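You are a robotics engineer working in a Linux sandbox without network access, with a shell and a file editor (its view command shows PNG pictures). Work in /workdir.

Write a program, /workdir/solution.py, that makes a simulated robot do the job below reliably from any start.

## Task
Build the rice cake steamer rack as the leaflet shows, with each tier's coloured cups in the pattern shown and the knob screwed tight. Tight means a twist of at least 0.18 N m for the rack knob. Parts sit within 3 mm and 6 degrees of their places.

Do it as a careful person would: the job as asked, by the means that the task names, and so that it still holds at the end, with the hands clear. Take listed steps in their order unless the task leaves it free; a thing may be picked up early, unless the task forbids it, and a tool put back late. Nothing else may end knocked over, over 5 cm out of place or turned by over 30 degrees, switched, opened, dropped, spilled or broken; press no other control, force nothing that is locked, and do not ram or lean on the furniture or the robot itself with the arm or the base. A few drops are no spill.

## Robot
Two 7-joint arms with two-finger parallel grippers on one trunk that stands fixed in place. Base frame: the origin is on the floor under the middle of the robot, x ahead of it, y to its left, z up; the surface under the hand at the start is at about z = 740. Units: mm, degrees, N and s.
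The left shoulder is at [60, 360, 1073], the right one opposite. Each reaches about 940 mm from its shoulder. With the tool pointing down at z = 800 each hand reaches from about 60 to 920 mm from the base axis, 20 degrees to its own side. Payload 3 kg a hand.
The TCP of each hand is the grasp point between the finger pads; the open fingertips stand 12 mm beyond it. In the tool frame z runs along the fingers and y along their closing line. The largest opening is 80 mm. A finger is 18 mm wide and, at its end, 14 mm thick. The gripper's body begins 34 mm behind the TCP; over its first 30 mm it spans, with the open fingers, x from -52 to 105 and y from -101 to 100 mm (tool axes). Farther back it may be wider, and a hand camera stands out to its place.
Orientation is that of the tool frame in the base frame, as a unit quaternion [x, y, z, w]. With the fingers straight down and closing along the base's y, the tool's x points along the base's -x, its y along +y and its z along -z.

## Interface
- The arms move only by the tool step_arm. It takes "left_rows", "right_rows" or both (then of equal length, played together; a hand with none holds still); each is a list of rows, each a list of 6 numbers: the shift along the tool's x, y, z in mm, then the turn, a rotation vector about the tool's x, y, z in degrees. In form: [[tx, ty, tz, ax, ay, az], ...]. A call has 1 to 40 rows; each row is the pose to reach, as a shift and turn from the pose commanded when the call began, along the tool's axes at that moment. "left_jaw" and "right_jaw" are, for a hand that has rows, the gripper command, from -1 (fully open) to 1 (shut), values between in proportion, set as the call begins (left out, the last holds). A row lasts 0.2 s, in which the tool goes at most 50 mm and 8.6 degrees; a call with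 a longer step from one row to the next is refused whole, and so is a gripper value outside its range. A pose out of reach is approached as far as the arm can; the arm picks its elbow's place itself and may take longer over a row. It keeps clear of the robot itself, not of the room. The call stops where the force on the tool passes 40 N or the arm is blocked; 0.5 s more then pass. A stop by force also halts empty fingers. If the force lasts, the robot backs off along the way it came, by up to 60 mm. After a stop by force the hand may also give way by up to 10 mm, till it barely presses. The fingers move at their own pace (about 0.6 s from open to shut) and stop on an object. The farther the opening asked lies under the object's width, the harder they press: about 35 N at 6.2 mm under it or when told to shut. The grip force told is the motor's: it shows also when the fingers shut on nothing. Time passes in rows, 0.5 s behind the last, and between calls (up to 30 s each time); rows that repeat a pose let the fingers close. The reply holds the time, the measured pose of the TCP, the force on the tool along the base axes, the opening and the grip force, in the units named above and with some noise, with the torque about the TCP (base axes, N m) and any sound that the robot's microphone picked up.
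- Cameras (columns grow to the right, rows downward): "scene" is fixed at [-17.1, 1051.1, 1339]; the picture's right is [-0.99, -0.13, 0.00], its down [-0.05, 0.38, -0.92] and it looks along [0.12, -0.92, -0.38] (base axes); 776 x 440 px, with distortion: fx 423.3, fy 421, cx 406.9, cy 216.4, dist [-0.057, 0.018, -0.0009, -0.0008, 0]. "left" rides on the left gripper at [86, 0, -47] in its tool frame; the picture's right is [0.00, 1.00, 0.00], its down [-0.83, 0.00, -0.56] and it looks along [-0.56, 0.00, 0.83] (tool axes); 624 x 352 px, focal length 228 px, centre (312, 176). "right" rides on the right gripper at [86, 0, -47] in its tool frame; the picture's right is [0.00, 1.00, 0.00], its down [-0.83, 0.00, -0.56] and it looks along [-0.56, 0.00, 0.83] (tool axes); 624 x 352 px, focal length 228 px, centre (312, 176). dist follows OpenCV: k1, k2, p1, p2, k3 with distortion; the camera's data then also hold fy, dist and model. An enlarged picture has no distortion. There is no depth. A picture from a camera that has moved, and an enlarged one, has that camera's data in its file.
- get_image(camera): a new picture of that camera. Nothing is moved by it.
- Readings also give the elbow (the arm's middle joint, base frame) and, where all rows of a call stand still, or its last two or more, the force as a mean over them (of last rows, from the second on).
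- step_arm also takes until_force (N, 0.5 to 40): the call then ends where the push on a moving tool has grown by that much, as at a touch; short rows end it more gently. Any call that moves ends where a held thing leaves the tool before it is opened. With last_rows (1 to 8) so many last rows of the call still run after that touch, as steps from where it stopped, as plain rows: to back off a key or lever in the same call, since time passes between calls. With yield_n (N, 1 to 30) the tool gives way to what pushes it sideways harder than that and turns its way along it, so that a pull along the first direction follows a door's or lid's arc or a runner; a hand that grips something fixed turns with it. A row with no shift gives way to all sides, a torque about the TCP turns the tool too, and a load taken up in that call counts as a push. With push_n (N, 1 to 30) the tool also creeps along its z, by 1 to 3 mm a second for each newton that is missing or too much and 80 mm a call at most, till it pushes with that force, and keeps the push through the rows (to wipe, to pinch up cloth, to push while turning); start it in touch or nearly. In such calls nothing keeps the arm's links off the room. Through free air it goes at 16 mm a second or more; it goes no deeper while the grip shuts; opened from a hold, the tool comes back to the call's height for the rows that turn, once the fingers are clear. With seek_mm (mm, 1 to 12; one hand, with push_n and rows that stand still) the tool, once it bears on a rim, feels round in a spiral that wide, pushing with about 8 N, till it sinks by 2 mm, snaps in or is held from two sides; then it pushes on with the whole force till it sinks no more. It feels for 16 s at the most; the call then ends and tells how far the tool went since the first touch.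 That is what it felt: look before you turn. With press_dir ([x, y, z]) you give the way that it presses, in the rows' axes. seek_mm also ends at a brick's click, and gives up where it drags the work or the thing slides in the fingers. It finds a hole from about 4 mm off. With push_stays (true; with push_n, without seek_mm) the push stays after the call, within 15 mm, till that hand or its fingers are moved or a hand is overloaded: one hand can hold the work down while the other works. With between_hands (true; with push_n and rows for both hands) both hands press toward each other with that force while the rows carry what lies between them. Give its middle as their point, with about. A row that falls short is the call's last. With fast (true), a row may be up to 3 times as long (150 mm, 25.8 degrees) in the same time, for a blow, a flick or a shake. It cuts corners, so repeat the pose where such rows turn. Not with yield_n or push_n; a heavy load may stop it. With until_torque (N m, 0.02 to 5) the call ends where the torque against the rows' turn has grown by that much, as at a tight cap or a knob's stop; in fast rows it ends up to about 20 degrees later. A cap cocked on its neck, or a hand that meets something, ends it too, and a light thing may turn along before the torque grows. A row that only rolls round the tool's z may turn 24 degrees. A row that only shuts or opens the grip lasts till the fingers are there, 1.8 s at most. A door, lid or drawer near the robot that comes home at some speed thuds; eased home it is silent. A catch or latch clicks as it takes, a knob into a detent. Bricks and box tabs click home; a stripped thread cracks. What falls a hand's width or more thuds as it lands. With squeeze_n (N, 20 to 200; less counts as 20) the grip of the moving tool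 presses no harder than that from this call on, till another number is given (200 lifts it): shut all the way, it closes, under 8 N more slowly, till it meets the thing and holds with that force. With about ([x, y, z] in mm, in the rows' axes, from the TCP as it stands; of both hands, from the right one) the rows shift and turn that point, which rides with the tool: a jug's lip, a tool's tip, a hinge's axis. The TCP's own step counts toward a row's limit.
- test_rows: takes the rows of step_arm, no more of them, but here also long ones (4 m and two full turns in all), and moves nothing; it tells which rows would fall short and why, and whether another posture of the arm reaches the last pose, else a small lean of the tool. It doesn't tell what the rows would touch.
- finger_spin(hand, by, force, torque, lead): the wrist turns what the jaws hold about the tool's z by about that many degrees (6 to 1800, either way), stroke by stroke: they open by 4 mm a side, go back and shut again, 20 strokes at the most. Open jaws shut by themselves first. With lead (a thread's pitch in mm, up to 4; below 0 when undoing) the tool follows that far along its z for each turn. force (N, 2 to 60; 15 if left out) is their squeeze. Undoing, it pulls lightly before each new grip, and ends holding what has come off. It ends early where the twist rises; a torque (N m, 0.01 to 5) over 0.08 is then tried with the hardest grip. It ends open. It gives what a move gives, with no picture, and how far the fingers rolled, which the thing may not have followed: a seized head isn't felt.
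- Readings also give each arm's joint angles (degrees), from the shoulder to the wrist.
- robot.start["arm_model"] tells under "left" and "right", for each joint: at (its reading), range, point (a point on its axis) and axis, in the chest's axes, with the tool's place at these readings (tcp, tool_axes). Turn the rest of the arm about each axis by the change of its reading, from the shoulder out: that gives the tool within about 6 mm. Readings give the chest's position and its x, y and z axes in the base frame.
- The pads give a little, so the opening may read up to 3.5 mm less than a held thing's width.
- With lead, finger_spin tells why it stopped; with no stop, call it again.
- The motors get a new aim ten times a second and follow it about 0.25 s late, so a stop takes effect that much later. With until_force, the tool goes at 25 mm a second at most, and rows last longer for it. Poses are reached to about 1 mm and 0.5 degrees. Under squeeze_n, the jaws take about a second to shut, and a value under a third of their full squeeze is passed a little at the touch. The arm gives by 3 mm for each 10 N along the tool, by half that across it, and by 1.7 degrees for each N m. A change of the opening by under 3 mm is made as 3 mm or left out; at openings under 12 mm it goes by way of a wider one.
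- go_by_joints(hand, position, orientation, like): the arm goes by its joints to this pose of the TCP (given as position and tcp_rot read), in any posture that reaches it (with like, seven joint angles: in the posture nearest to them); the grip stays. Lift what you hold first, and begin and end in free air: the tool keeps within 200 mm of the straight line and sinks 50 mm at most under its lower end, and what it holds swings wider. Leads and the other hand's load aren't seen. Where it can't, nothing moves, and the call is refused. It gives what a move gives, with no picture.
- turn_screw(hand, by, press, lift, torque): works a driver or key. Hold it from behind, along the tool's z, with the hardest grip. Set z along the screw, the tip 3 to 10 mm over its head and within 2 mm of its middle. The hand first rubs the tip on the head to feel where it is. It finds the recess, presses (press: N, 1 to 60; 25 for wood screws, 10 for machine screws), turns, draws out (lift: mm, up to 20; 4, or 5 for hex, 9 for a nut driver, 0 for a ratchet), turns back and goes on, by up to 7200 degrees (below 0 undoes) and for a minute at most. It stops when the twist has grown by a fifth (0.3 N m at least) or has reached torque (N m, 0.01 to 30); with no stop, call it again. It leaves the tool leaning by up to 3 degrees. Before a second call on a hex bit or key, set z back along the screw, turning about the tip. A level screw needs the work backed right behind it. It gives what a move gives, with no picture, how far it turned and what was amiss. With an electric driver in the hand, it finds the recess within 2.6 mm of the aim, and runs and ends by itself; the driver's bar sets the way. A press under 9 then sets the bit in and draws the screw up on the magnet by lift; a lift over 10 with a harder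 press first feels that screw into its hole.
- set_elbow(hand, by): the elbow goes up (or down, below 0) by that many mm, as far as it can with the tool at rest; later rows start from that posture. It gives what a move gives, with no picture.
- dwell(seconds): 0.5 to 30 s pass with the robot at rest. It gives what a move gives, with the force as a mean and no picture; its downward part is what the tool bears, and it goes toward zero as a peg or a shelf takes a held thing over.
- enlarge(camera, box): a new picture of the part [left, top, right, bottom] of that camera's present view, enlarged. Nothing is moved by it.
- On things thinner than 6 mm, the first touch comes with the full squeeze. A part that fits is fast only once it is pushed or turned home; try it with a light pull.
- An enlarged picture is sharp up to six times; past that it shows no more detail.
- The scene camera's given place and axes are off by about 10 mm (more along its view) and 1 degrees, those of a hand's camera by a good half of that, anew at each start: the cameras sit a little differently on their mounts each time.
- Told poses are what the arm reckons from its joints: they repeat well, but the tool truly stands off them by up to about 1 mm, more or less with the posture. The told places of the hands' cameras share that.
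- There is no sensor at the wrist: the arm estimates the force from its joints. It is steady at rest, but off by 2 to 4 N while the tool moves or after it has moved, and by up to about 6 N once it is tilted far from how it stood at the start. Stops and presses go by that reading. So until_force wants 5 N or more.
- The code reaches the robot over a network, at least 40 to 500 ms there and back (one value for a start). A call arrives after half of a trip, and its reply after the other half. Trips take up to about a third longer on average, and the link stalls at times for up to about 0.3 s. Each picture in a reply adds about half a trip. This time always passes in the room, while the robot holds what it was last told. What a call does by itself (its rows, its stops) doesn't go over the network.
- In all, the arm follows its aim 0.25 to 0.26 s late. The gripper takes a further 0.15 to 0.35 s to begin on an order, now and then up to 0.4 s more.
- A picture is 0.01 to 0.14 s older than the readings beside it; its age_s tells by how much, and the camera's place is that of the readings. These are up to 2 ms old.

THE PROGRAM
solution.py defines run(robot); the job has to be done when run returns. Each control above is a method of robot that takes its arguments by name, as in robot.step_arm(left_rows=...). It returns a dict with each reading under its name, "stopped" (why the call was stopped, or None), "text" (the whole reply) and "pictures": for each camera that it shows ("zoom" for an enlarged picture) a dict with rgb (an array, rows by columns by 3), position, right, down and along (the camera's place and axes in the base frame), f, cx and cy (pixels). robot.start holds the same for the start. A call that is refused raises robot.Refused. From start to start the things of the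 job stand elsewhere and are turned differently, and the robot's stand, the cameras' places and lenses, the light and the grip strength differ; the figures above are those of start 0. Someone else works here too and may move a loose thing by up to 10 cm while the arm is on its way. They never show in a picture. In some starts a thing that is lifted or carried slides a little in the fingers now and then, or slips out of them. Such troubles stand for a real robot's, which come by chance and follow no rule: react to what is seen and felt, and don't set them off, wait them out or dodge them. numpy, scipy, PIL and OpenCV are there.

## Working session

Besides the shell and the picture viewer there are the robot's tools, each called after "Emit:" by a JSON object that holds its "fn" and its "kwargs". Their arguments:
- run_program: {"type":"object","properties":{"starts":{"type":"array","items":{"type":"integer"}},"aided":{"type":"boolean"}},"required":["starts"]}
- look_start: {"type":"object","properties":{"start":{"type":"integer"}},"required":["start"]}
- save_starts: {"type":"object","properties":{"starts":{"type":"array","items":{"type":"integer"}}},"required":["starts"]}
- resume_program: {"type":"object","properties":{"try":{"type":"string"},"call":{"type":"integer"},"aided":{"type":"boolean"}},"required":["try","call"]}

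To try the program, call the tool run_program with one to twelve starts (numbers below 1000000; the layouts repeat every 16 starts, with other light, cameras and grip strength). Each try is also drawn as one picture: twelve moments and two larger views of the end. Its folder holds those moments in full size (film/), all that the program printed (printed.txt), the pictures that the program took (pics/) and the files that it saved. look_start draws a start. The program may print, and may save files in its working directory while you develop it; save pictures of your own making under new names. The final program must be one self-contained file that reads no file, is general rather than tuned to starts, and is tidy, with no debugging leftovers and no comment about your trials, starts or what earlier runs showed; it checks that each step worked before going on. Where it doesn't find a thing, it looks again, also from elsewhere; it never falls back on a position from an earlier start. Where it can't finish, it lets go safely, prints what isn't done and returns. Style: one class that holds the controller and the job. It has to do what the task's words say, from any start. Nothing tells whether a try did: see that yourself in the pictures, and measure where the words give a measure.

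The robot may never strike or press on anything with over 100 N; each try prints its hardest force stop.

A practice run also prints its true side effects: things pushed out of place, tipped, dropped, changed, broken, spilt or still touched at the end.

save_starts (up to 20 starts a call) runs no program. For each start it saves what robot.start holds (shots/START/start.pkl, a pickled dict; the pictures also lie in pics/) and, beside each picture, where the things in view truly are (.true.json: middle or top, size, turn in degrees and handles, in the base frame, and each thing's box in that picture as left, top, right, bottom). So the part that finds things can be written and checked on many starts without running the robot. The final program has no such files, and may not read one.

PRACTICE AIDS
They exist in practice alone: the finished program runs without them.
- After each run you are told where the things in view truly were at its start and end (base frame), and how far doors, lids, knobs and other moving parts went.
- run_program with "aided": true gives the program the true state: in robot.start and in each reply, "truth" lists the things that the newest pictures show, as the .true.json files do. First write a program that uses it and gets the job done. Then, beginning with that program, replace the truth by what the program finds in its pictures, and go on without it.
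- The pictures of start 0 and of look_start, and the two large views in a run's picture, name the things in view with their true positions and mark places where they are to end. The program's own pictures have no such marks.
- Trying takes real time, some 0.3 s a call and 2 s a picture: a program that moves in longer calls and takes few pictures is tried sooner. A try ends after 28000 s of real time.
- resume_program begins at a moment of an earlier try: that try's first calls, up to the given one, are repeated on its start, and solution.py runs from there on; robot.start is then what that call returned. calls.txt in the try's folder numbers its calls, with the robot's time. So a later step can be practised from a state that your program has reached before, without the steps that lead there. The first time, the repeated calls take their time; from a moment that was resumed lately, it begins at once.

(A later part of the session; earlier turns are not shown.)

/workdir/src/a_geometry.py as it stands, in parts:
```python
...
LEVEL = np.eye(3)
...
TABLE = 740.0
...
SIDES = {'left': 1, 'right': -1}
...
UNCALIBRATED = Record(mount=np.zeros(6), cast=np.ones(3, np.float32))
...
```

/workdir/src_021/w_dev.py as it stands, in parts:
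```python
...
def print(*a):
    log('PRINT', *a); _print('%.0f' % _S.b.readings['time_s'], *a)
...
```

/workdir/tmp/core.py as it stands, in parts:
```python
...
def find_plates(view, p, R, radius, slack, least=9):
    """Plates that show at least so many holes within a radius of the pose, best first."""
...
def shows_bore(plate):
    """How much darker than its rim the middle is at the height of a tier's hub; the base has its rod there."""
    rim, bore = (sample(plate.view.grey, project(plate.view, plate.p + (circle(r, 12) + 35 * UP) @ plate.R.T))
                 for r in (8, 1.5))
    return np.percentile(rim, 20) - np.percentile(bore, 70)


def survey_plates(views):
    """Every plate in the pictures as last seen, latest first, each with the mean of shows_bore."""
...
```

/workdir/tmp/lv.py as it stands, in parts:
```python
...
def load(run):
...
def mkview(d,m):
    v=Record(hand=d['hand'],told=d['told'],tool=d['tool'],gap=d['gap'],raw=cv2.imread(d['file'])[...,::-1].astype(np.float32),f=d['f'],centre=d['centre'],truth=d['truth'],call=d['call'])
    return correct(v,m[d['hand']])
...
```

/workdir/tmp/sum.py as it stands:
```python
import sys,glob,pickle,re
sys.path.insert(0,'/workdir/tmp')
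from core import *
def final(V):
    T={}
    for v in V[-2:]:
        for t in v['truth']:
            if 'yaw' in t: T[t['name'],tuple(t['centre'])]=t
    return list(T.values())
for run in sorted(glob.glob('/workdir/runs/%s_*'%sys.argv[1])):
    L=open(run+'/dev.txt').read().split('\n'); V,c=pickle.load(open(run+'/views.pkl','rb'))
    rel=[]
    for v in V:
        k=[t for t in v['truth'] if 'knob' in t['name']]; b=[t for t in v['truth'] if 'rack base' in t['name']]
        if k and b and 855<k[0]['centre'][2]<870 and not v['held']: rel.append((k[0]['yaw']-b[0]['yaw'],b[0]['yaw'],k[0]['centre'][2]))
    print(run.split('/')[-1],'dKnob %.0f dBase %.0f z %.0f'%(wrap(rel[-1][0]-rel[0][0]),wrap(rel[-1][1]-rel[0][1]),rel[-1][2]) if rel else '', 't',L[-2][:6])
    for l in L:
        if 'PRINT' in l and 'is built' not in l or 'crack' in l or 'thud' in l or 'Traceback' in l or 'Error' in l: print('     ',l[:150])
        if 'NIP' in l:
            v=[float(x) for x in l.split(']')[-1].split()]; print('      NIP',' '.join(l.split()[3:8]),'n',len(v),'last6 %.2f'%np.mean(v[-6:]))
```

Emit:
{"fn": "run_program", "kwargs": {"starts": [336,217,234,391,403,422,437,450], "aided": true}}

```text
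start 336: the program ran to its end; ended at 985 s after 553 calls; force stops 0; side effects: none; picture: runs/022_start336/film.png
truly, at the start (base frame, mm): steamer rack base middle [575.0, -172.0, 800.0], turned -87.0 degrees; pink cake cup middle [672.0, 173.0, 762.0], turned -108.0 degrees; green cake cup middle [405.0, 122.0, 762.0], turned 64.0 degrees; pink cake cup middle [715.0, 254.0, 759.0], turned 135.0 degrees; green cake cup middle [498.0, 126.0, 762.0], turned -90.0 degrees; pink cake cup middle [492.0, 206.0, 762.0], turned 55.0 degrees; green cake cup middle [688.0, 19.0, 762.0], turned 125.0 degrees; yellow cake cup middle [485.0, 18.0, 762.0], turned 95.0 degrees; yellow cake cup middle [696.0, 92.0, 762.0], turned 6.0 degrees; purple cake cup middle [413.0, 338.0, 754.0], turned -49.0 degrees; yellow cake cup middle [564.0, 46.0, 762.0], turned -172.0 degrees; yellow cake cup middle [576.0, 318.0, 754.0], turned -161.0 degrees; purple cake cup middle [580.0, 209.0, 762.0], turned -90.0 degrees; spacer tube middle [405.0, -233.0, 766.0], turned 18.0 degrees; steamer rack tier middle [598.0, -442.0, 767.0], turned 29.0 degrees; rack knob middle [367.0, -406.0, 755.0], turned -8.0 degrees
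truly, at the end (base frame, mm): steamer rack base middle [575.0, -173.0, 800.0], turned -93.0 degrees; pink cake cup middle [632.0, -145.0, 770.0], turned -162.0 degrees; green cake cup middle [517.0, -202.0, 770.0], turned -40.0 degrees; pink cake cup middle [522.0, -137.0, 770.0], turned 104.0 degrees; pink cake cup middle [572.0, -238.0, 770.0], turned -18.0 degrees; green cake cup middle [579.0, -109.0, 770.0], turned -145.0 degrees; yellow cake cup middle [571.0, -237.0, 826.0], turned 68.0 degrees; yellow cake cup middle [580.0, -109.0, 826.0], turned 63.0 degrees; purple cake cup middle [518.0, -201.0, 826.0], turned -100.0 degrees; yellow cake cup middle [629.0, -208.0, 826.0], turned 144.0 degrees; yellow cake cup middle [522.0, -139.0, 826.0], turned 158.0 degrees; purple cake cup middle [632.0, -144.0, 826.0], turned -123.0 degrees; steamer rack tier middle [575.0, -173.0, 827.0], turned 27.0 degrees; rack knob middle [575.0, -173.0, 861.0], turned -45.0 degrees; white cake box inner wall middle [408.0, 610.0, 741.0], turned to -0.0 degrees (shut 90.0, open 0.0); white cake box wall top middle [435.0, 610.0, 741.0], turned to -0.0 degrees (shut 90.0, open 0.0)
truly, parts that move: white cake box inner wall turns from 90 (shut) to 0 (open) degrees: -0 at the start, -0 to -0 on the way, -0 at the end; white cake box wall top turns from 90 (shut) to 0 (open) degrees: -0 at the start, -0 to -0 on the way, -0 at the end
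235 Setback: no green cup is in sight and in reach
968 The knob takes 0.41 N m.
984 The rack is built.
real 1609 s, 553 calls

start 217: the program ran to its end; ended at 888 s after 553 calls; force stops 0; side effects: none; picture: runs/022_start217/film.png
truly, at the start (base frame, mm): steamer rack base middle [586.0, -166.0, 800.0], turned -90.0 degrees; pink cake cup middle [541.0, 22.0, 762.0], turned 162.0 degrees; green cake cup middle [390.0, 8.0, 762.0], turned 19.0 degrees; pink cake cup middle [795.0, 116.0, 754.0], turned 46.0 degrees; green cake cup middle [508.0, 102.0, 762.0], turned -134.0 degrees; pink cake cup middle [620.0, 318.0, 754.0], turned -154.0 degrees; green cake cup middle [824.0, 208.0, 754.0], turned 53.0 degrees; yellow cake cup middle [698.0, 60.0, 762.0], turned 65.0 degrees; yellow cake cup middle [674.0, 215.0, 762.0], turned -128.0 degrees; purple cake cup middle [487.0, 184.0, 762.0], turned -137.0 degrees; yellow cake cup middle [623.0, -4.0, 759.0], turned -172.0 degrees; yellow cake cup middle [401.0, 228.0, 762.0], turned 94.0 degrees; purple cake cup middle [591.0, 213.0, 762.0], turned -90.0 degrees; spacer tube middle [709.0, -242.0, 766.0], turned -7.0 degrees; steamer rack tier middle [605.0, -425.0, 767.0], turned -72.0 degrees; rack knob middle [393.0, -469.0, 763.0], turned 138.0 degrees
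truly, at the end (base frame, mm): steamer rack base middle [588.0, -167.0, 800.0], turned -96.0 degrees; pink cake cup middle [581.0, -232.0, 770.0], turned 107.0 degrees; green cake cup middle [530.0, -194.0, 770.0], turned 93.0 degrees; pink cake cup middle [536.0, -131.0, 770.0], turned 60.0 degrees; green cake cup middle [641.0, -206.0, 770.0], turned -121.0 degrees; yellow cake cup middle [582.0, -233.0, 826.0], turned 92.0 degrees; yellow cake cup middle [594.0, -106.0, 826.0], turned -144.0 degrees; purple cake cup middle [647.0, -142.0, 826.0], turned -173.0 degrees; yellow cake cup middle [536.0, -132.0, 826.0], turned -167.0 degrees; yellow cake cup middle [641.0, -206.0, 826.0], turned 79.0 degrees; purple cake cup middle [531.0, -195.0, 826.0], turned -126.0 degrees; steamer rack tier middle [589.0, -168.0, 827.0], turned -35.0 degrees; rack knob middle [588.0, -167.0, 861.0], turned 128.0 degrees; white cake box inner wall middle [408.0, 610.0, 741.0], turned to -0.0 degrees (shut 90.0, open 0.0); white cake box wall top middle [435.0, 610.0, 741.0], turned to -0.0 degrees (shut 90.0, open 0.0); white cake box front wall middle [462.0, 610.0, 741.0], turned to -0.0 degrees (shut 90.0, open 0.0)
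truly, parts that move: white cake box inner wall turns from 90 (shut) to 0 (open) degrees: -0 at the start, -0 to -0 on the way, -0 at the end; white cake box wall top turns from 90 (shut) to 0 (open) degrees: -0 at the start, -0 to -0 on the way, -0 at the end; white cake box front wall turns from 90 (shut) to 0 (open) degrees: -0 at the start, -0 to -0 on the way, -0 at the end
872 The knob takes 0.29 N m.
888 The rack is built.
real 1504 s, 553 calls

start 234: the program ran to its end; ended at 1743 s after 875 calls; force stops 0; side effects: none; picture: runs/022_start234/film.png
truly, at the start (base frame, mm): steamer rack base middle [583.0, 44.0, 800.0], turned -82.0 degrees; pink cake cup middle [652.0, 462.0, 759.0], turned 92.0 degrees; green cake cup middle [353.0, 210.0, 759.0], turned 64.0 degrees; pink cake cup middle [687.0, 386.0, 762.0], turned 8.0 degrees; green cake cup middle [428.0, 292.0, 762.0], turned -49.0 degrees; pink cake cup middle [451.0, 414.0, 762.0], turned -98.0 degrees; green cake cup middle [660.0, 226.0, 762.0], turned -147.0 degrees; yellow cake cup middle [481.0, 201.0, 762.0], turned 112.0 degrees; yellow cake cup middle [721.0, 511.0, 754.0], turned 95.0 degrees; purple cake cup middle [489.0, 519.0, 754.0], turned -21.0 degrees; yellow cake cup middle [572.0, 258.0, 762.0], turned -93.0 degrees; yellow cake cup middle [355.0, 396.0, 759.0], turned 80.0 degrees; purple cake cup middle [571.0, 408.0, 762.0], turned -90.0 degrees; spacer tube middle [381.0, -45.0, 766.0], turned 66.0 degrees; steamer rack tier middle [622.0, -247.0, 767.0], turned -88.0 degrees; rack knob middle [393.0, -295.0, 763.0], turned 2.0 degrees
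truly, at the end (base frame, mm): steamer rack base middle [583.0, 44.0, 800.0], turned -82.0 degrees; pink cake cup middle [567.0, -218.0, 766.0], turned 30.0 degrees; green cake cup middle [569.0, -282.0, 766.0], turned -79.0 degrees; pink cake cup middle [676.0, -214.0, 766.0], turned 52.0 degrees; green cake cup middle [678.0, -277.0, 766.0], turned -156.0 degrees; pink cake cup middle [625.0, -312.0, 766.0], turned -75.0 degrees; green cake cup middle [620.0, -184.0, 766.0], turned -86.0 degrees; yellow cake cup middle [481.0, 201.0, 762.0], turned 112.0 degrees; yellow cake cup middle [721.0, 511.0, 754.0], turned 95.0 degrees; purple cake cup middle [489.0, 519.0, 754.0], turned -21.0 degrees; yellow cake cup middle [572.0, 258.0, 762.0], turned -93.0 degrees; yellow cake cup middle [425.0, 295.0, 762.0], turned 39.0 degrees; purple cake cup middle [571.0, 408.0, 762.0], turned -90.0 degrees; spacer tube middle [621.0, -247.0, 812.0], turned 137.0 degrees; steamer rack tier middle [622.0, -247.0, 767.0], turned -88.0 degrees; rack knob middle [393.0, -295.0, 763.0], turned 2.0 degrees
265 Setback: no green cup is in sight and in reach
430 Setback: a spacer is not in its place
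463 Setback: no spacer is in sight and in reach
504 Setback: no spacer is in sight and in reach
565 Setback: no spacer is in sight and in reach
601 Setback: no spacer is in sight and in reach
664 Setback: the hand met something on its way to the tier
697 Setback: no spacer is in sight and in reach
785 Setback: no spacer is in sight and in reach
819 Setback: no spacer is in sight and in reach
865 Setback: no spacer is in sight and in reach
908 Setback: no spacer is in sight and in reach
953 Setback: no spacer is in sight and in reach
996 Setback: no pink cup is in sight and in reach
1042 Setback: no spacer is in sight and in reach
1085 Setback: no spacer is in sight and in reach
1130 Setback: no spacer is in sight and in reach
1190 Setback: no spacer is in sight and in reach
1247 Setback: no spacer is in sight and in reach
1286 Setback: no spacer is in sight and in reach
1347 Setback: no spacer is in sight and in reach
1379 Setback: no spacer is in sight and in reach
1421 Setback: no spacer is in sight and in reach
1464 Setback: no spacer is in sight and in reach
1508 Setback: no spacer is in sight and in reach
1549 Setback: no spacer is in sight and in reach
1607 Setback: no spacer is in sight and in reach
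1639 Setback: no spacer is in sight and in reach
1683 Setback: no spacer is in sight and in reach
1725 Setback: no spacer is in sight and in reach
1742 Not done: spacer, tier, upper cups, knob, tightening the knob.
real 2404 s, 875 calls

start 391: the program ran to its end; ended at 934 s after 625 calls; force stops 0; side effects: none; picture: runs/022_start391/film.png
truly, at the start (base frame, mm): steamer rack base middle [477.0, 72.0, 800.0], turned -83.0 degrees; pink cake cup middle [401.0, 343.0, 762.0], turned -27.0 degrees; green cake cup middle [271.0, 225.0, 758.0], turned -116.0 degrees; pink cake cup middle [689.0, 393.0, 754.0], turned 17.0 degrees; green cake cup middle [660.0, 304.0, 754.0], turned 82.0 degrees; pink cake cup middle [403.0, 535.0, 754.0], turned 178.0 degrees; green cake cup middle [562.0, 226.0, 762.0], turned 79.0 degrees; yellow cake cup middle [409.0, 247.0, 762.0], turned -90.0 degrees; yellow cake cup middle [561.0, 387.0, 762.0], turned -162.0 degrees; purple cake cup middle [606.0, 506.0, 754.0], turned -135.0 degrees; yellow cake cup middle [492.0, 247.0, 762.0], turned -90.0 degrees; yellow cake cup middle [260.0, 379.0, 754.0], turned 82.0 degrees; purple cake cup middle [492.0, 413.0, 762.0], turned -90.0 degrees; spacer tube middle [272.0, -292.0, 766.0], turned 177.0 degrees; steamer rack tier middle [425.0, -165.0, 767.0], turned 93.0 degrees; rack knob middle [259.0, -207.0, 755.0], turned 174.0 degrees
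truly, at the end (base frame, mm): steamer rack base middle [480.0, 72.0, 800.0], turned -86.0 degrees; pink cake cup middle [422.0, 100.0, 770.0], turned -133.0 degrees; green cake cup middle [428.0, 36.0, 770.0], turned 127.0 degrees; yellow cake cup middle [539.0, 42.0, 826.0], turned -122.0 degrees; yellow cake cup middle [478.0, 135.0, 826.0], turned 173.0 degrees; purple cake cup middle [535.0, 107.0, 826.0], turned 170.0 degrees; yellow cake cup middle [485.0, 8.0, 826.0], turned -146.0 degrees; yellow cake cup middle [424.0, 99.0, 826.0], turned -25.0 degrees; purple cake cup middle [429.0, 36.0, 826.0], turned -76.0 degrees; steamer rack tier middle [480.0, 72.0, 827.0], turned 94.0 degrees; rack knob middle [480.0, 72.0, 861.0], turned -144.0 degrees; white cake box right front ear middle [361.0, 699.0, 741.0], turned to -0.0 degrees (shut 90.0, open 0.0); white cake box right side middle [468.0, 699.0, 741.0], turned to -0.0 degrees (shut 90.0, open 0.0); folded orange t-shirt middle [605.0, -525.0, 771.0], turned -89.0 degrees; folded grey t-shirt middle [615.0, -521.0, 750.0], turned -91.0 degrees; white cake box right back ear middle [574.0, 700.0, 741.0], turned to 0.0 degrees (shut 90.0, open 0.0)
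truly, parts that move: white cake box right front ear turns from 90 (shut) to 0 (open) degrees: -0 at the start, -0 to -0 on the way, -0 at the end; white cake box right side turns from 90 (shut) to 0 (open) degrees: -0 at the start, -0 to -0 on the way, -0 at the end; white cake box right back ear turns from 90 (shut) to 0 (open) degrees: 0 at the start, 0 to 0 on the way, 0 at the end
353 Setback: the tier slipped out of the fingers
634 Setback: no knob is in sight and in reach
921 The knob takes 0.32 N m.
934 The rack is built.
real 1644 s, 625 calls

start 403: the program ran to its end; ended at 807 s after 525 calls; force stops 0; side effects: none; picture: runs/022_start403/film.png
truly, at the start (base frame, mm): steamer rack base middle [572.0, -77.0, 800.0], turned -101.0 degrees; pink cake cup middle [591.0, 230.0, 762.0], turned -90.0 degrees; green cake cup middle [373.0, 135.0, 759.0], turned 118.0 degrees; pink cake cup middle [458.0, 434.0, 754.0], turned -60.0 degrees; green cake cup middle [726.0, 312.0, 759.0], turned 115.0 degrees; pink cake cup middle [547.0, 456.0, 754.0], turned 82.0 degrees; green cake cup middle [520.0, 164.0, 762.0], turned 2.0 degrees; yellow cake cup middle [497.0, 243.0, 762.0], turned -6.0 degrees; yellow cake cup middle [709.0, 152.0, 762.0], turned 36.0 degrees; purple cake cup middle [424.0, 300.0, 762.0], turned -3.0 degrees; yellow cake cup middle [591.0, 147.0, 762.0], turned -90.0 degrees; yellow cake cup middle [425.0, 230.0, 762.0], turned -90.0 degrees; purple cake cup middle [591.0, 313.0, 762.0], turned -90.0 degrees; spacer tube middle [384.0, -185.0, 766.0], turned 3.0 degrees; steamer rack tier middle [595.0, -336.0, 767.0], turned 6.0 degrees; white cake box right side middle [568.0, 600.0, 741.0],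 turned to -0.0 degrees (shut 90.0, open 0.0)
truly, at the end (base frame, mm): steamer rack base middle [574.0, -75.0, 800.0], turned -110.0 degrees; green cake cup middle [511.0, -86.0, 770.0], turned -51.0 degrees; pink cake cup middle [552.0, -135.0, 770.0], turned -169.0 degrees; green cake cup middle [597.0, -14.0, 770.0], turned 57.0 degrees; pink cake cup middle [533.0, -26.0, 770.0], turned 59.0 degrees; green cake cup middle [615.0, -125.0, 770.0], turned -67.0 degrees; yellow cake cup middle [551.0, -134.0, 826.0], turned -7.0 degrees; yellow cake cup middle [533.0, -26.0, 826.0], turned -14.0 degrees; purple cake cup middle [637.0, -64.0, 826.0], turned -53.0 degrees; yellow cake cup middle [613.0, -124.0, 826.0], turned -110.0 degrees; yellow cake cup middle [595.0, -17.0, 826.0], turned -84.0 degrees; purple cake cup middle [510.0, -86.0, 826.0], turned -90.0 degrees; steamer rack tier middle [573.0, -75.0, 827.0], turned 10.0 degrees; rack knob middle [574.0, -75.0, 861.0], turned -78.0 degrees; white cake box right front ear middle [461.0, 600.0, 741.0], turned to -0.0 degrees (shut 90.0, open 0.0); white cake box inner wall middle [408.0, 710.0, 741.0], turned to -0.0 degrees (shut 90.0, open 0.0)
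truly, parts that move: white cake box right side turns from 90 (shut) to 0 (open) degrees: -0 at the start, -0 to -0 on the way, -0 at the end; white cake box right front ear turns from 90 (shut) to 0 (open) degrees: -0 at the start, -0 to -0 on the way, -0 at the end; white cake box right back ear turns from 90 (shut) to 0 (open) degrees: 0 at the start, 0 to 0 on the way, 0 at the end; white cake box inner wall turns from 90 (shut) to 0 (open) degrees: -0 at the start, -0 to -0 on the way, -0 at the end
793 The knob takes 0.30 N m.
807 The rack is built.
real 1446 s, 525 calls

start 422: the program ran to its end; ended at 867 s after 517 calls; force stops 0; side effects: none; picture: runs/022_start422/film.png
truly, at the start (base frame, mm): steamer rack base middle [557.0, 62.0, 800.0], turned -92.0 degrees; pink cake cup middle [541.0, 330.0, 762.0], turned -90.0 degrees; green cake cup middle [316.0, 253.0, 754.0], turned 26.0 degrees; pink cake cup middle [592.0, 556.0, 754.0], turned 61.0 degrees; green cake cup middle [392.0, 510.0, 754.0], turned 167.0 degrees; pink cake cup middle [634.0, 339.0, 762.0], turned 37.0 degrees; green cake cup middle [638.0, 212.0, 762.0], turned 31.0 degrees; yellow cake cup middle [441.0, 210.0, 762.0], turned 38.0 degrees; yellow cake cup middle [763.0, 384.0, 754.0], turned -55.0 degrees; purple cake cup middle [400.0, 406.0, 762.0], turned -21.0 degrees; yellow cake cup middle [541.0, 247.0, 762.0], turned -90.0 degrees; yellow cake cup middle [375.0, 330.0, 762.0], turned -90.0 degrees; purple cake cup middle [541.0, 413.0, 762.0], turned -90.0 degrees; spacer tube middle [370.0, -63.0, 750.0], turned -2.0 degrees; steamer rack tier middle [567.0, -242.0, 767.0], turned -87.0 degrees; green board middle [512.0, -235.0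, 744.0], turned -97.0 degrees
truly, at the end (base frame, mm): steamer rack base middle [558.0, 61.0, 800.0], turned -100.0 degrees; green cake cup middle [498.0, 39.0, 770.0], turned 76.0 degrees; pink cake cup middle [547.0, -4.0, 770.0], turned -9.0 degrees; green cake cup middle [569.0, 123.0, 770.0], turned 147.0 degrees; pink cake cup middle [508.0, 102.0, 770.0], turned 47.0 degrees; green cake cup middle [607.0, 18.0, 770.0], turned 1.0 degrees; yellow cake cup middle [546.0, -4.0, 826.0], turned -13.0 degrees; yellow cake cup middle [570.0, 122.0, 826.0], turned -84.0 degrees; purple cake cup middle [498.0, 39.0, 826.0], turned -2.0 degrees; yellow cake cup middle [607.0, 18.0, 826.0], turned -111.0 degrees; yellow cake cup middle [509.0, 102.0, 826.0], turned -171.0 degrees; purple cake cup middle [618.0, 81.0, 826.0], turned -151.0 degrees; steamer rack tier middle [558.0, 61.0, 827.0], turned -101.0 degrees; rack knob middle [558.0, 61.0, 861.0], turned 48.0 degrees; white cake box right front ear middle [411.0, 700.0, 741.0], turned to -0.0 degrees (shut 90.0, open 0.0); white cake box right side middle [518.0, 700.0, 741.0], turned to -0.0 degrees (shut 90.0, open 0.0)
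truly, parts that move: white cake box right front ear turns from 90 (shut) to 0 (open) degrees: -0 at the start, -0 to -0 on the way, -0 at the end; white cake box right side turns from 90 (shut) to 0 (open) degrees: -0 at the start, -0 to -0 on the way, -0 at the end
853 The knob takes 0.49 N m.
867 The rack is built.
real 1533 s, 517 calls

start 437: the program ran to its end; ended at 871 s after 510 calls; force stops 0; side effects: none; picture: runs/022_start437/film.png
truly, at the start (base frame, mm): steamer rack base middle [579.0, 30.0, 800.0], turned -89.0 degrees; pink cake cup middle [484.0, 409.0, 758.0], turned -89.0 degrees; green cake cup middle [520.0, 206.0, 762.0], turned -80.0 degrees; pink cake cup middle [702.0, 466.0, 754.0], turned -131.0 degrees; green cake cup middle [488.0, 286.0, 762.0], turned 170.0 degrees; pink cake cup middle [608.0, 211.0, 762.0], turned -151.0 degrees; green cake cup middle [671.0, 294.0, 762.0], turned 69.0 degrees; yellow cake cup middle [353.0, 211.0, 758.0], turned 13.0 degrees; yellow cake cup middle [403.0, 465.0, 754.0], turned 129.0 degrees; purple cake cup middle [653.0, 366.0, 762.0], turned 179.0 degrees; yellow cake cup middle [598.0, 475.0, 754.0], turned -108.0 degrees; yellow cake cup middle [415.0, 308.0, 762.0], turned 11.0 degrees; purple cake cup middle [572.0, 355.0, 762.0], turned -90.0 degrees; spacer tube middle [446.0, -112.0, 766.0], turned 85.0 degrees; steamer rack tier middle [616.0, -330.0, 767.0], turned 8.0 degrees; rack knob middle [566.0, -115.0, 755.0], turned 55.0 degrees
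truly, at the end (base frame, mm): steamer rack base middle [580.0, 29.0, 800.0], turned -99.0 degrees; pink cake cup middle [530.0, 71.0, 770.0], turned -47.0 degrees; green cake cup middle [519.0, 5.0, 770.0], turned -39.0 degrees; green cake cup middle [592.0, 93.0, 770.0], turned 171.0 degrees; pink cake cup middle [570.0, -36.0, 770.0], turned 130.0 degrees; green cake cup middle [631.0, -12.0, 770.0], turned 50.0 degrees; yellow cake cup middle [570.0, -34.0, 826.0], turned -96.0 degrees; yellow cake cup middle [531.0, 69.0, 826.0], turned 30.0 degrees; purple cake cup middle [640.0, 51.0, 826.0], turned 119.0 degrees; yellow cake cup middle [591.0, 93.0, 826.0], turned -157.0 degrees; yellow cake cup middle [631.0, -10.0, 826.0], turned -23.0 degrees; purple cake cup middle [521.0, 6.0, 826.0], turned -78.0 degrees; steamer rack tier middle [580.0, 29.0, 827.0], turned 21.0 degrees; rack knob middle [580.0, 29.0, 861.0], turned 4.0 degrees; white cake box right front ear middle [461.0, 650.0, 741.0], turned to -0.0 degrees (shut 90.0, open 0.0); white cake box right side middle [568.0, 650.0, 741.0], turned to -0.0 degrees (shut 90.0, open 0.0)
truly, parts that move: white cake box right side turns from 90 (shut) to 0 (open) degrees: -0 at the start, -0 to -0 on the way, -0 at the end; white cake box right front ear turns from 90 (shut) to 0 (open) degrees: -0 at the start, -0 to -0 on the way, -0 at the end
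854 The knob takes 0.24 N m.
871 The rack is built.
real 1562 s, 510 calls

start 450: the program ran to its end; ended at 822 s after 557 calls; force stops 0; side effects: none; picture: runs/022_start450/film.png
truly, at the start (base frame, mm): steamer rack base middle [575.0, -103.0, 800.0], turned -91.0 degrees; pink cake cup middle [562.0, 73.0, 762.0], turned -92.0 degrees; green cake cup middle [409.0, 58.0, 762.0], turned -178.0 degrees; pink cake cup middle [496.0, 219.0, 762.0], turned 163.0 degrees; green cake cup middle [504.0, 152.0, 762.0], turned -92.0 degrees; pink cake cup middle [386.0, 227.0, 762.0], turned 147.0 degrees; green cake cup middle [556.0, 376.0, 754.0], turned -14.0 degrees; yellow cake cup middle [501.0, 70.0, 762.0], turned -92.0 degrees; yellow cake cup middle [874.0, 214.0, 754.0], turned -5.0 degrees; purple cake cup middle [473.0, 379.0, 754.0], turned 28.0 degrees; yellow cake cup middle [675.0, 143.0, 762.0], turned -16.0 degrees; yellow cake cup middle [421.0, 156.0, 762.0], turned -92.0 degrees; purple cake cup middle [591.0, 232.0, 762.0], turned -92.0 degrees; spacer tube middle [435.0, -458.0, 774.0], turned -94.0 degrees; steamer rack tier middle [518.0, -315.0, 767.0], turned 3.0 degrees; rack knob middle [374.0, -191.0, 755.0], turned -147.0 degrees
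truly, at the end (base frame, mm): steamer rack base middle [574.0, -103.0, 800.0], turned -92.0 degrees; pink cake cup middle [573.0, -168.0, 770.0], turned 175.0 degrees; pink cake cup middle [521.0, -69.0, 770.0], turned -179.0 degrees; green cake cup middle [630.0, -138.0, 770.0], turned -104.0 degrees; green cake cup middle [518.0, -134.0, 770.0], turned 24.0 degrees; yellow cake cup middle [572.0, -166.0, 826.0], turned -104.0 degrees; yellow cake cup middle [521.0, -69.0, 826.0], turned -36.0 degrees; purple cake cup middle [519.0, -134.0, 826.0], turned 36.0 degrees; yellow cake cup middle [576.0, -39.0, 826.0], turned -28.0 degrees; yellow cake cup middle [629.0, -138.0, 826.0], turned -103.0 degrees; purple cake cup middle [629.0, -74.0, 826.0], turned -113.0 degrees; steamer rack tier middle [574.0, -103.0, 827.0], turned 28.0 degrees; rack knob middle [574.0, -103.0, 861.0], turned -161.0 degrees; white cake box right front ear middle [461.0, 550.0, 741.0], turned to -0.0 degrees (shut 90.0, open 0.0); white cake box inner wall middle [408.0, 660.0, 741.0], turned to -0.0 degrees (shut 90.0, open 0.0); white cake box wall top middle [435.0, 660.0, 741.0], turned to -0.0 degrees (shut 90.0, open 0.0)
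truly, parts that move: white cake box right front ear turns from 90 (shut) to 0 (open) degrees: -0 at the start, -0 to -0 on the way, -0 at the end; white cake box inner wall turns from 90 (shut) to 0 (open) degrees: -0 at the start, -0 to -0 on the way, -0 at the end; white cake box wall top turns from 90 (shut) to 0 (open) degrees: -0 at the start, -0 to -0 on the way, -0 at the end
805 The knob takes 0.38 N m.
822 The rack is built.
real 1479 s, 557 calls
```

```bash
cd /workdir; python tmp/sum.py 022 | grep -v "no spacer" | cut -c1-120; cd tmp; python - <<'E'
from lv import *
V,m=load('022_start234')
print({h:c.mount.round(1).tolist() for h,c in m.items()})
U={h:UNCALIBRATED for h in SIDES}
for d in V[:8]:
    v=mkview(d,U)
    print(d['call'],d['hand'],v.eye,[(p.p,int(p.count),round(float(shows_bore(p)),2)) for p in find_plates(v,np.r_[v.eye[:2],TABLE+13],LEVEL,380,(8,4),12)])
print([(p.p,round(float(p.bore),2)) for p in survey_plates([mkview(d,U) for d in V[:8]])])
ims=[cv2.imread(d['file']) for d in V[4:10]]
cv2.imwrite('/workdir/tmp/m.png',np.vstack([np.hstack(ims[i:i+2]) for i in (0,2,4)]))
E
```

```text
022_start217 dKnob -34 dBase -6 z 861 t  887.8
      NIP 0.29 idle 0.08 grip 43.80 n 6 last6 0.29
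       872.5 #545 PRINT The knob takes 0.29 N m.
022_start234  t 1742.4
       265.4 #145 PRINT Setback: no green cup is in sight and in reach
       429.7 #236 PRINT Setback: a spacer is not in its place
       664.0 #357 PRINT Setback: the hand met something on its way to the tier
       996.1 #521 PRINT Setback: no pink cup is in sight and in reach
      1742.4 #875 PRINT Not done: spacer, tier, upper cups, knob, tightening the knob.
022_start336 dKnob -35 dBase -6 z 861 t  984.4
       234.7 #126 PRINT Setback: no green cup is in sight and in reach
      NIP 0.41 idle 0.07 grip 36.80 n 6 last6 0.40
       967.9 #545 PRINT The knob takes 0.41 N m.
022_start391 dKnob -32 dBase -2 z 861 t  933.7
       353.1 #234 PRINT Setback: the tier slipped out of the fingers
       633.7 #435 PRINT Setback: no knob is in sight and in reach
      NIP 0.32 idle -0.01 grip 35.00 n 6 last6 0.32
       921.0 #616 PRINT The knob takes 0.32 N m.
022_start403 dKnob -33 dBase -9 z 861 t  806.7
      NIP 0.30 idle 0.02 grip 26.10 n 6 last6 0.30
       793.2 #517 PRINT The knob takes 0.30 N m.
022_start422 dKnob -33 dBase -8 z 861 t  867.0
      NIP 0.49 idle -0.11 grip 31.70 n 6 last6 0.49
       853.1 #509 PRINT The knob takes 0.49 N m.
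022_start437 dKnob -31 dBase -11 z 861 t  870.6
      NIP 0.24 idle 0.03 grip 39.30 n 6 last6 0.24
       854.4 #502 PRINT The knob takes 0.24 N m.
022_start450 dKnob -32 dBase -1 z 861 t  821.7
      NIP 0.38 idle -0.15 grip 37.00 n 6 last6 0.38
       805.0 #548 PRINT The knob takes 0.38 N m.
{'right': [-0.2, 3.2, -11.5, -0.5, 0.1, -0.2], 'left': [0.8, -3.9, 8.1, 0.2, -0.2, -0.3]}
3 left [ 379.4  409.9 1130.6] [(array([585. ,  42.8, 766.4]), 23, -0.43)]
5 left [ 630.5  389.8 1129.6] [(array([584.5,  44. , 765.2]), 30, -0.11)]
7 left [ 599.9  119.6 1131.4] [(array([ 623.8, -247.5,  761.4]), 29, -0.05), (array([585.5,  44.5, 766.7]), 29, -0.14)]
9 left [ 390.1  120.2 1130.8] [(array([585.8,  44. , 767.8]), 29, -0.3), (array([ 624.3, -248.1,  762.2]), 18, -0.29)]
12 right [ 379.7 -409.3 1130.2] []
14 right [ 630.3 -389.3 1129. ] [(array([ 619.4, -247. ,  742. ]), 30, 1.42)]
16 right [ 599.1 -120.3 1131.5] [(array([580.7,  44.4, 746. ]), 30, 0.27), (array([ 618.8, -247.7,  742.1]), 30, 0.43)]
18 right [ 389.7 -120.2 1129.5] [(array([581.7,  43.6, 744.3]), 21, -0.21), (array([ 620.4, -248.7,  740.3]), 15, 0.05)]
[(array([ 620.4, -248.7,  740.3]), 0.31), (array([581.7,  43.6, 744.3]), -0.15)]
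```

View /workdir/tmp/m.png

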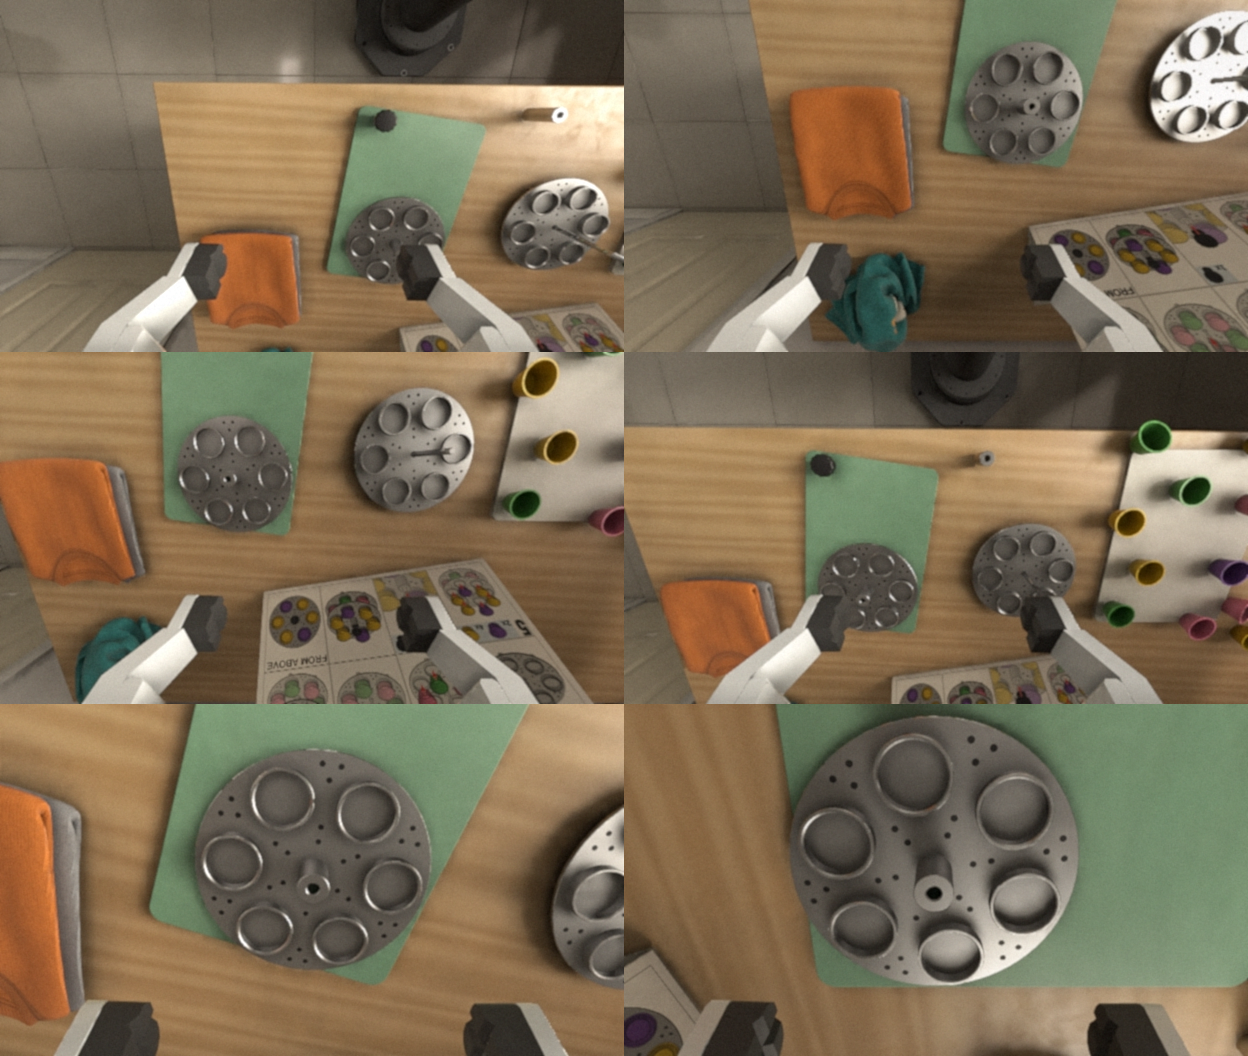

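```bash
cd /workdir && wc -l src/*.py && cat src/a_geometry.py && cat mk.sh
```

```text
  261 src/a_geometry.py
  476 src/b_vision.py
  685 src/c_builder.py
   86 src/w_dev.py
 1508 total
"""Builds the rice cake steamer rack: lower cups, spacer, tier, upper cups, knob.

Lengths are in mm and angles in degrees. A pose is a place p and a rotation matrix R;
a part's p is its middle and its z is its axis. A hold is a part's pose in the tool frame.
"""
from types import SimpleNamespace as Record

import cv2
import numpy as np
from scipy import ndimage
from scipy.optimize import least_squares
from scipy.spatial import cKDTree
from scipy.spatial.transform import Rotation

UP = np.array([0.0, 0.0, 1.0])
LEVEL = np.eye(3)
DOWN = np.diag([-1.0, 1.0, -1.0])

# The room.
TABLE = 740.0
BOARD = 8.0                                 # a loose part may stand on a board this thick
WORK_AREA = (200, 960, -620, 700)           # x from, x to, y from, y to
LEAFLET_WIDTH, LEAFLET_HEIGHT = 420.0, 265.0

# The rack. Heights are above the top of the base plate.
BASE_HEIGHT, TIER_RISE, ROD_TOP = 15.0, 56.0, 105.0
RING_CIRCLE = 64.0
TIER_MIDDLE = 16.0                          # above the top of the tier's own plate
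THREAD, THREAD_TURNS = 7.0, 6               # the knob sinks this far, in so many turns, till it bears on the tier
TIGHT = 1.25 * 0.18                         # N m, with a margin on what is asked
LOWER_PATTERN = ('pink', 'green') * 3       # by ring, counterclockwise from the one on the right
UPPER_PATTERN = ('yellow', 'yellow', 'purple') * 2
HUES = {'pink': (15, 0.56), 'purple': (61, 0.68), 'green': (229, 0.75), 'yellow': (285, 0.9)}
HOLES = np.array([[r * np.cos(a), r * np.sin(a), 0.0]
                  for r, aside in ((26, 0), (38, 0), (74.1, 0), (85.5, 4.7), (85.5, -4.7))
                  for a in np.radians(np.arange(30, 360, 60) + aside)])

# Shapes are stacks of cones ((height, radius), (height, radius)) from the foot up.
# grip is the TCP's height above the middle; width, open and release are gaps between the fingers.
KINDS = {
    'cup': Record(length=28.0, cones=(((0, 16.6), (26.4, 22.9)), ((26.4, 24.75), (28, 24.75))),
                  grip=14, width=45.5, open=64, release=54, squeeze=20),
    'spacer': Record(length=52.0, cones=(((0, 10.85), (52, 10.85)),),
                     grip=18, width=21, open=44, release=36, squeeze=200),
    'tier': Record(length=38.0, cones=(((0, 95.0), (11, 95.0)), ((11, 11.5), (38, 11.5))),
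                   grip=11, width=23, open=46, release=36, squeeze=200),
    'knob': Record(length=30.0, cones=(((0, 10.7), (18.4, 10.7)), ((18.4, 16.9), (29, 16.9))),
                   grip=11, width=34, open=56, release=48, squeeze=200),
    'base': Record(length=120.0, cones=(((0, 95.0), (23, 95.0)), ((23, 4.0), (120, 4.0))))}
CUP_SQUASH = np.diag([0.995, 0.955, 0.975])  # how a gripped cup shrinks along the tool's axes

# The robot.
SIDES = {'left': 1, 'right': -1}
SHOULDERS = {hand: np.array([60.0, 360.0 * side, 1073.0]) for hand, side in SIDES.items()}
UPPER_ARM, FOREARM, FOREARM_KINK = 327.0, 393.0, 12.0
WRIST, WRIST_OFFSET = 207.0, 88.0
COLUMN_RADIUS = 120.0                       # the hands keep this far from the column under each shoulder
PARKED_JOINTS = [-30, -25, 0, 145, 0, 60, -30]
UNCALIBRATED = Record(mount=np.zeros(6), cast=np.ones(3, np.float32))
CAMERA, CAMERA_ELEVATION = np.array([86.0, 0.0, -47.0]), 55.9
FINGER_BOXES = np.array([[(-9, 0, -6), (9, 15, 12)], [(-11.5, 7, -35), (11.5, 28, -5)]])
BODY_BOXES = np.array([[(-36, 0, -110), (36, 109, -29)], [(-57, 0, -93), (-23, 23, -40)],
                       [(67, 0, -89), (113, 19, -39)], [(23, 0, -105), (85, 19, -61)],
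                       [(-55, 0, -265), (55, 55, -100)]])

# The way of working.
SURVEY_EYES = ((380, 410), (630, 390), (600, 120), (390, 120))      # y is mirrored for the right hand
CALIBRATION_LOOKS = ((0, 68, 320), (70, 66, 260), (0, 42, 270), (-70, 66, 260))    # bearing, elevation, distance
INSPECTION_LOOKS = ((35, 72, 260), (-35, 60, 250))
PITCHES = (0, -8, 8, -16, 16, -25, 25, -35, 35, -45, 45, -55, 55, 70)
SPINS = np.arange(0.0, 360.0, 10.0)
SPACER_SLIDE = 32.0                         # the rod's top meets the palm if the spacer is taken any lower
STROKE, NUDGE = 240.0, 3.0
SETBACKS, SETBACKS_IN_A_ROW = 30, 8


# ---------------------------------------------------------------- geometry

def unit(v):
    return v / np.maximum(np.linalg.norm(v, axis=-1, keepdims=True), 1e-9)


def apart(a, b):
    """Distance in plan."""
    return np.linalg.norm(a[..., :2] - b[..., :2], axis=-1)


def turned(vector):
    return Rotation.from_rotvec(vector, degrees=True).as_matrix()


def rotation_vector(R):
    return Rotation.from_matrix(R).as_rotvec(degrees=True)


def angle_between(Ra, Rb):
    return np.degrees(np.arccos(np.clip(((Ra * Rb).sum((-1, -2)) - 1) / 2, -1, 1)))


def rz(angle):
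    return turned(np.multiply.outer(angle, UP))


def ry(angle):
    return turned([0, angle, 0])


def heading(v):
    return np.degrees(np.arctan2(v[..., 1], v[..., 0]))


def yaw_of(R):
    return np.degrees(np.arctan2(R[..., 1, 0] - R[..., 0, 1], R[..., 0, 0] + R[..., 1, 1]))


def tilt_of(R):
    return np.degrees(np.arccos(np.clip(R[..., 2, 2], -1, 1)))


def wrap(angle, period=360):
    return (angle + period / 2) % period - period / 2


def circle(radius, count):
    angles = np.arange(count) * 2 * np.pi / count
    return radius * np.c_[np.cos(angles), np.sin(angles), np.zeros(count)]


def changed(record, **fields):
    return Record(**{**vars(record), **fields})


def surface_of(shape):
    """Points on the sides and tops of a shape, about its middle."""
    rounds = []
    for low, high in shape.cones:
        rounds += list(np.linspace(low, high, int((high[0] - low[0]) / 12) + 2))
        rounds += [(high[0], r) for r in np.arange(high[1] - 12, 0, -12)]
    return np.vstack([circle(r, int(r * (1.2 if r < 30 else 0.6)) + 2) + (z - shape.length / 2) * UP for z, r in rounds])


SURFACES = {kind: surface_of(shape) for kind, shape in KINDS.items()}
COLUMNS = np.vstack([circle(COLUMN_RADIUS, 36) + [x, y, z] for x, y, top in SHOULDERS.values() for z in np.arange(TABLE, top, 25)])


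def points_of(part):
    return part.p + SURFACES[part.kind] @ part.R.T


def foot_of(part):
    return part.p - part.R[:, 2] * KINDS[part.kind].length / 2


# ---------------------------------------------------------------- the arm

def middle_yaw(hand, azimuth):
    """Yaw of the tool at the middle of the wrist's range."""
    return azimuth - 45 * SIDES[hand]


def posture(hand, p, R):
    """Wrist radius and azimuth about the shoulder, TCP height, lean (x, y), and twist from the middle yaw."""
    wrist = p - WRIST * R[..., 2] - SHOULDERS[hand]
    yaw, azimuth = yaw_of(R @ DOWN), heading(wrist)
    lean = rotation_vector(rz(-yaw) @ R @ DOWN)
    return np.stack([np.hypot(wrist[..., 0], wrist[..., 1]), azimuth, p[..., 2], lean[..., 0], lean[..., 1],
                     wrap(yaw - middle_yaw(hand, azimuth))], axis=-1)


def poses_of(hand, postures):
    radius, azimuth, height, lean_x, lean_y, twist = postures.T
    R = rz(twist + middle_yaw(hand, azimuth)) @ turned(np.c_[lean_x, lean_y, 0 * twist]) @ DOWN
    p = SHOULDERS[hand] + radius[:, None] * rz(azimuth)[..., 0] + WRIST * R[..., 2]
    return np.c_[p[:, :2], height], R


def forearm_end(hand, p, R):
    """Where the forearm ends, from the shoulder."""
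    z = R[..., 2]
    wrist = p - WRIST * z - SHOULDERS[hand]
    back = -wrist * [1, 1, 0]
    return wrist + WRIST_OFFSET * unit(back - z * (back * z).sum(-1, keepdims=True))


def reach(hand, p, R):
    return np.linalg.norm(forearm_end(hand, p, R), axis=-1)


def wrist_room(hand, p, R):
    """How far the wrist is from the other arm's shoulder."""
    return apart(p - WRIST * R[..., 2], SHOULDERS[hand] * [1, -1, 1])


def wrist_bend(hand, p, R):
    """How far the tool is bent down from the line of the forearm, with the elbow up."""
    end, far, z = forearm_end(hand, p, R), reach(hand, p, R), R[..., 2]
    droop = np.arccos(np.clip((far ** 2 + FOREARM ** 2 - UPPER_ARM ** 2) / (2 * far * FOREARM), -1, 1)) - np.arcsin(end[..., 2] / far)
    outward_lean = np.arctan2((z * unit(end * [1, 1, 0])).sum(-1), -z[..., 2])
    return 90 - FOREARM_KINK - np.degrees(droop + outward_lean)


def swing(hand, a, b):
    """Poses between two postures."""
    return poses_of(hand, np.linspace(a, b, 400))


def line(hand, start, end):
    """Poses between two poses, with the TCP on a straight line."""
    return np.linspace(start[0], end[0], 400), swing(hand, posture(hand, *start), posture(hand, *end))[1]


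def paced(p, R, step):
    """Evenly spaced poses along a path, a row apart, with the last one twice so that the arm gets there."""
    effort = np.cumsum(np.maximum(np.linalg.norm(np.diff(p, axis=0), axis=1) / step, angle_between(R[1:], R[:-1]) / 7.2))
    marks = np.linspace(0, effort[-1], int(effort[-1]) + 2)[1:-1]
    return [(p[k], R[k]) for k in [*np.searchsorted(effort, marks), -1, -1]]


def hand_boxes(gap, held=None):
    """Boxes round the half of the hand at positive y, and round what it holds."""
    boxes = [*(FINGER_BOXES + [0, gap / 2, 0]), *BODY_BOXES]
    if held is not None:
        points = points_of(held)
        boxes.append([points.min(0) * [1, 0, 1], points.max(0)])
    return np.array(boxes)


def depth_below(R, boxes):
    """How far the boxes reach below the TCP."""
    middle, half, up = boxes.mean(1), np.ptp(boxes, axis=1) / 2, R[..., 2, :]
    return (np.abs(up) @ (half + middle * [0, 1, 0]).T - up @ (middle * [1, 0, 1]).T).max(-1)


def clearance(p, R, boxes, points):
    """For each pose, the distance from the boxes to the nearest point, up to 20 mm."""
    local = (points - p[:, None]) @ R
    local[..., 1] = np.abs(local[..., 1])
    near = ((local > boxes.min((0, 1)) - 20) & (local < boxes.max((0, 1)) + 20)).all(2)
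    local = local[near][:, None]
    outside = np.maximum(np.maximum(boxes[:, 0] - local, local - boxes[:, 1]), 0)
    least = np.full(len(p), 20.0)
    np.minimum.at(least, np.nonzero(near)[0], np.linalg.norm(outside, axis=2).min(1))
    return least


def holds_of(kind):
    """Ways to hold a part across its axis: with the fingers pitched against that axis, or a little off its middle."""
    holds = []
    for pitch in PITCHES[:7] if kind == 'tier' else PITCHES:
        R = (ry(pitch) @ DOWN).T
        by_the_tips = kind == 'spacer' and abs(pitch) > 40
        holds.append(Record(p=-12 * R[:, 2] + [0, 0, 7] if by_the_tips else -KINDS[kind].grip * R[:, 2], R=R, cost=0))
    return holds + [changed(holds[0], p=holds[0].p + [x, 0, 0], cost=1) for x in (-3.5, 3.5) if kind == 'cup']


def look_pose(target, yaw, elevation, distance):
    """Pose of the tool whose camera looks at the target."""
    R = rz(yaw) @ ry(elevation - CAMERA_ELEVATION) @ DOWN
    return target - distance * (rz(yaw) @ ry(elevation))[:, 0] - R @ CAMERA, R


#!/bin/bash
cd /workdir
cat src/a_geometry.py src/b_vision.py src/c_builder.py > tmp/core.py
cat tmp/core.py "$@" > solution.py
python -c "import ast;ast.parse(open('solution.py').read())" && wc solution.py
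```

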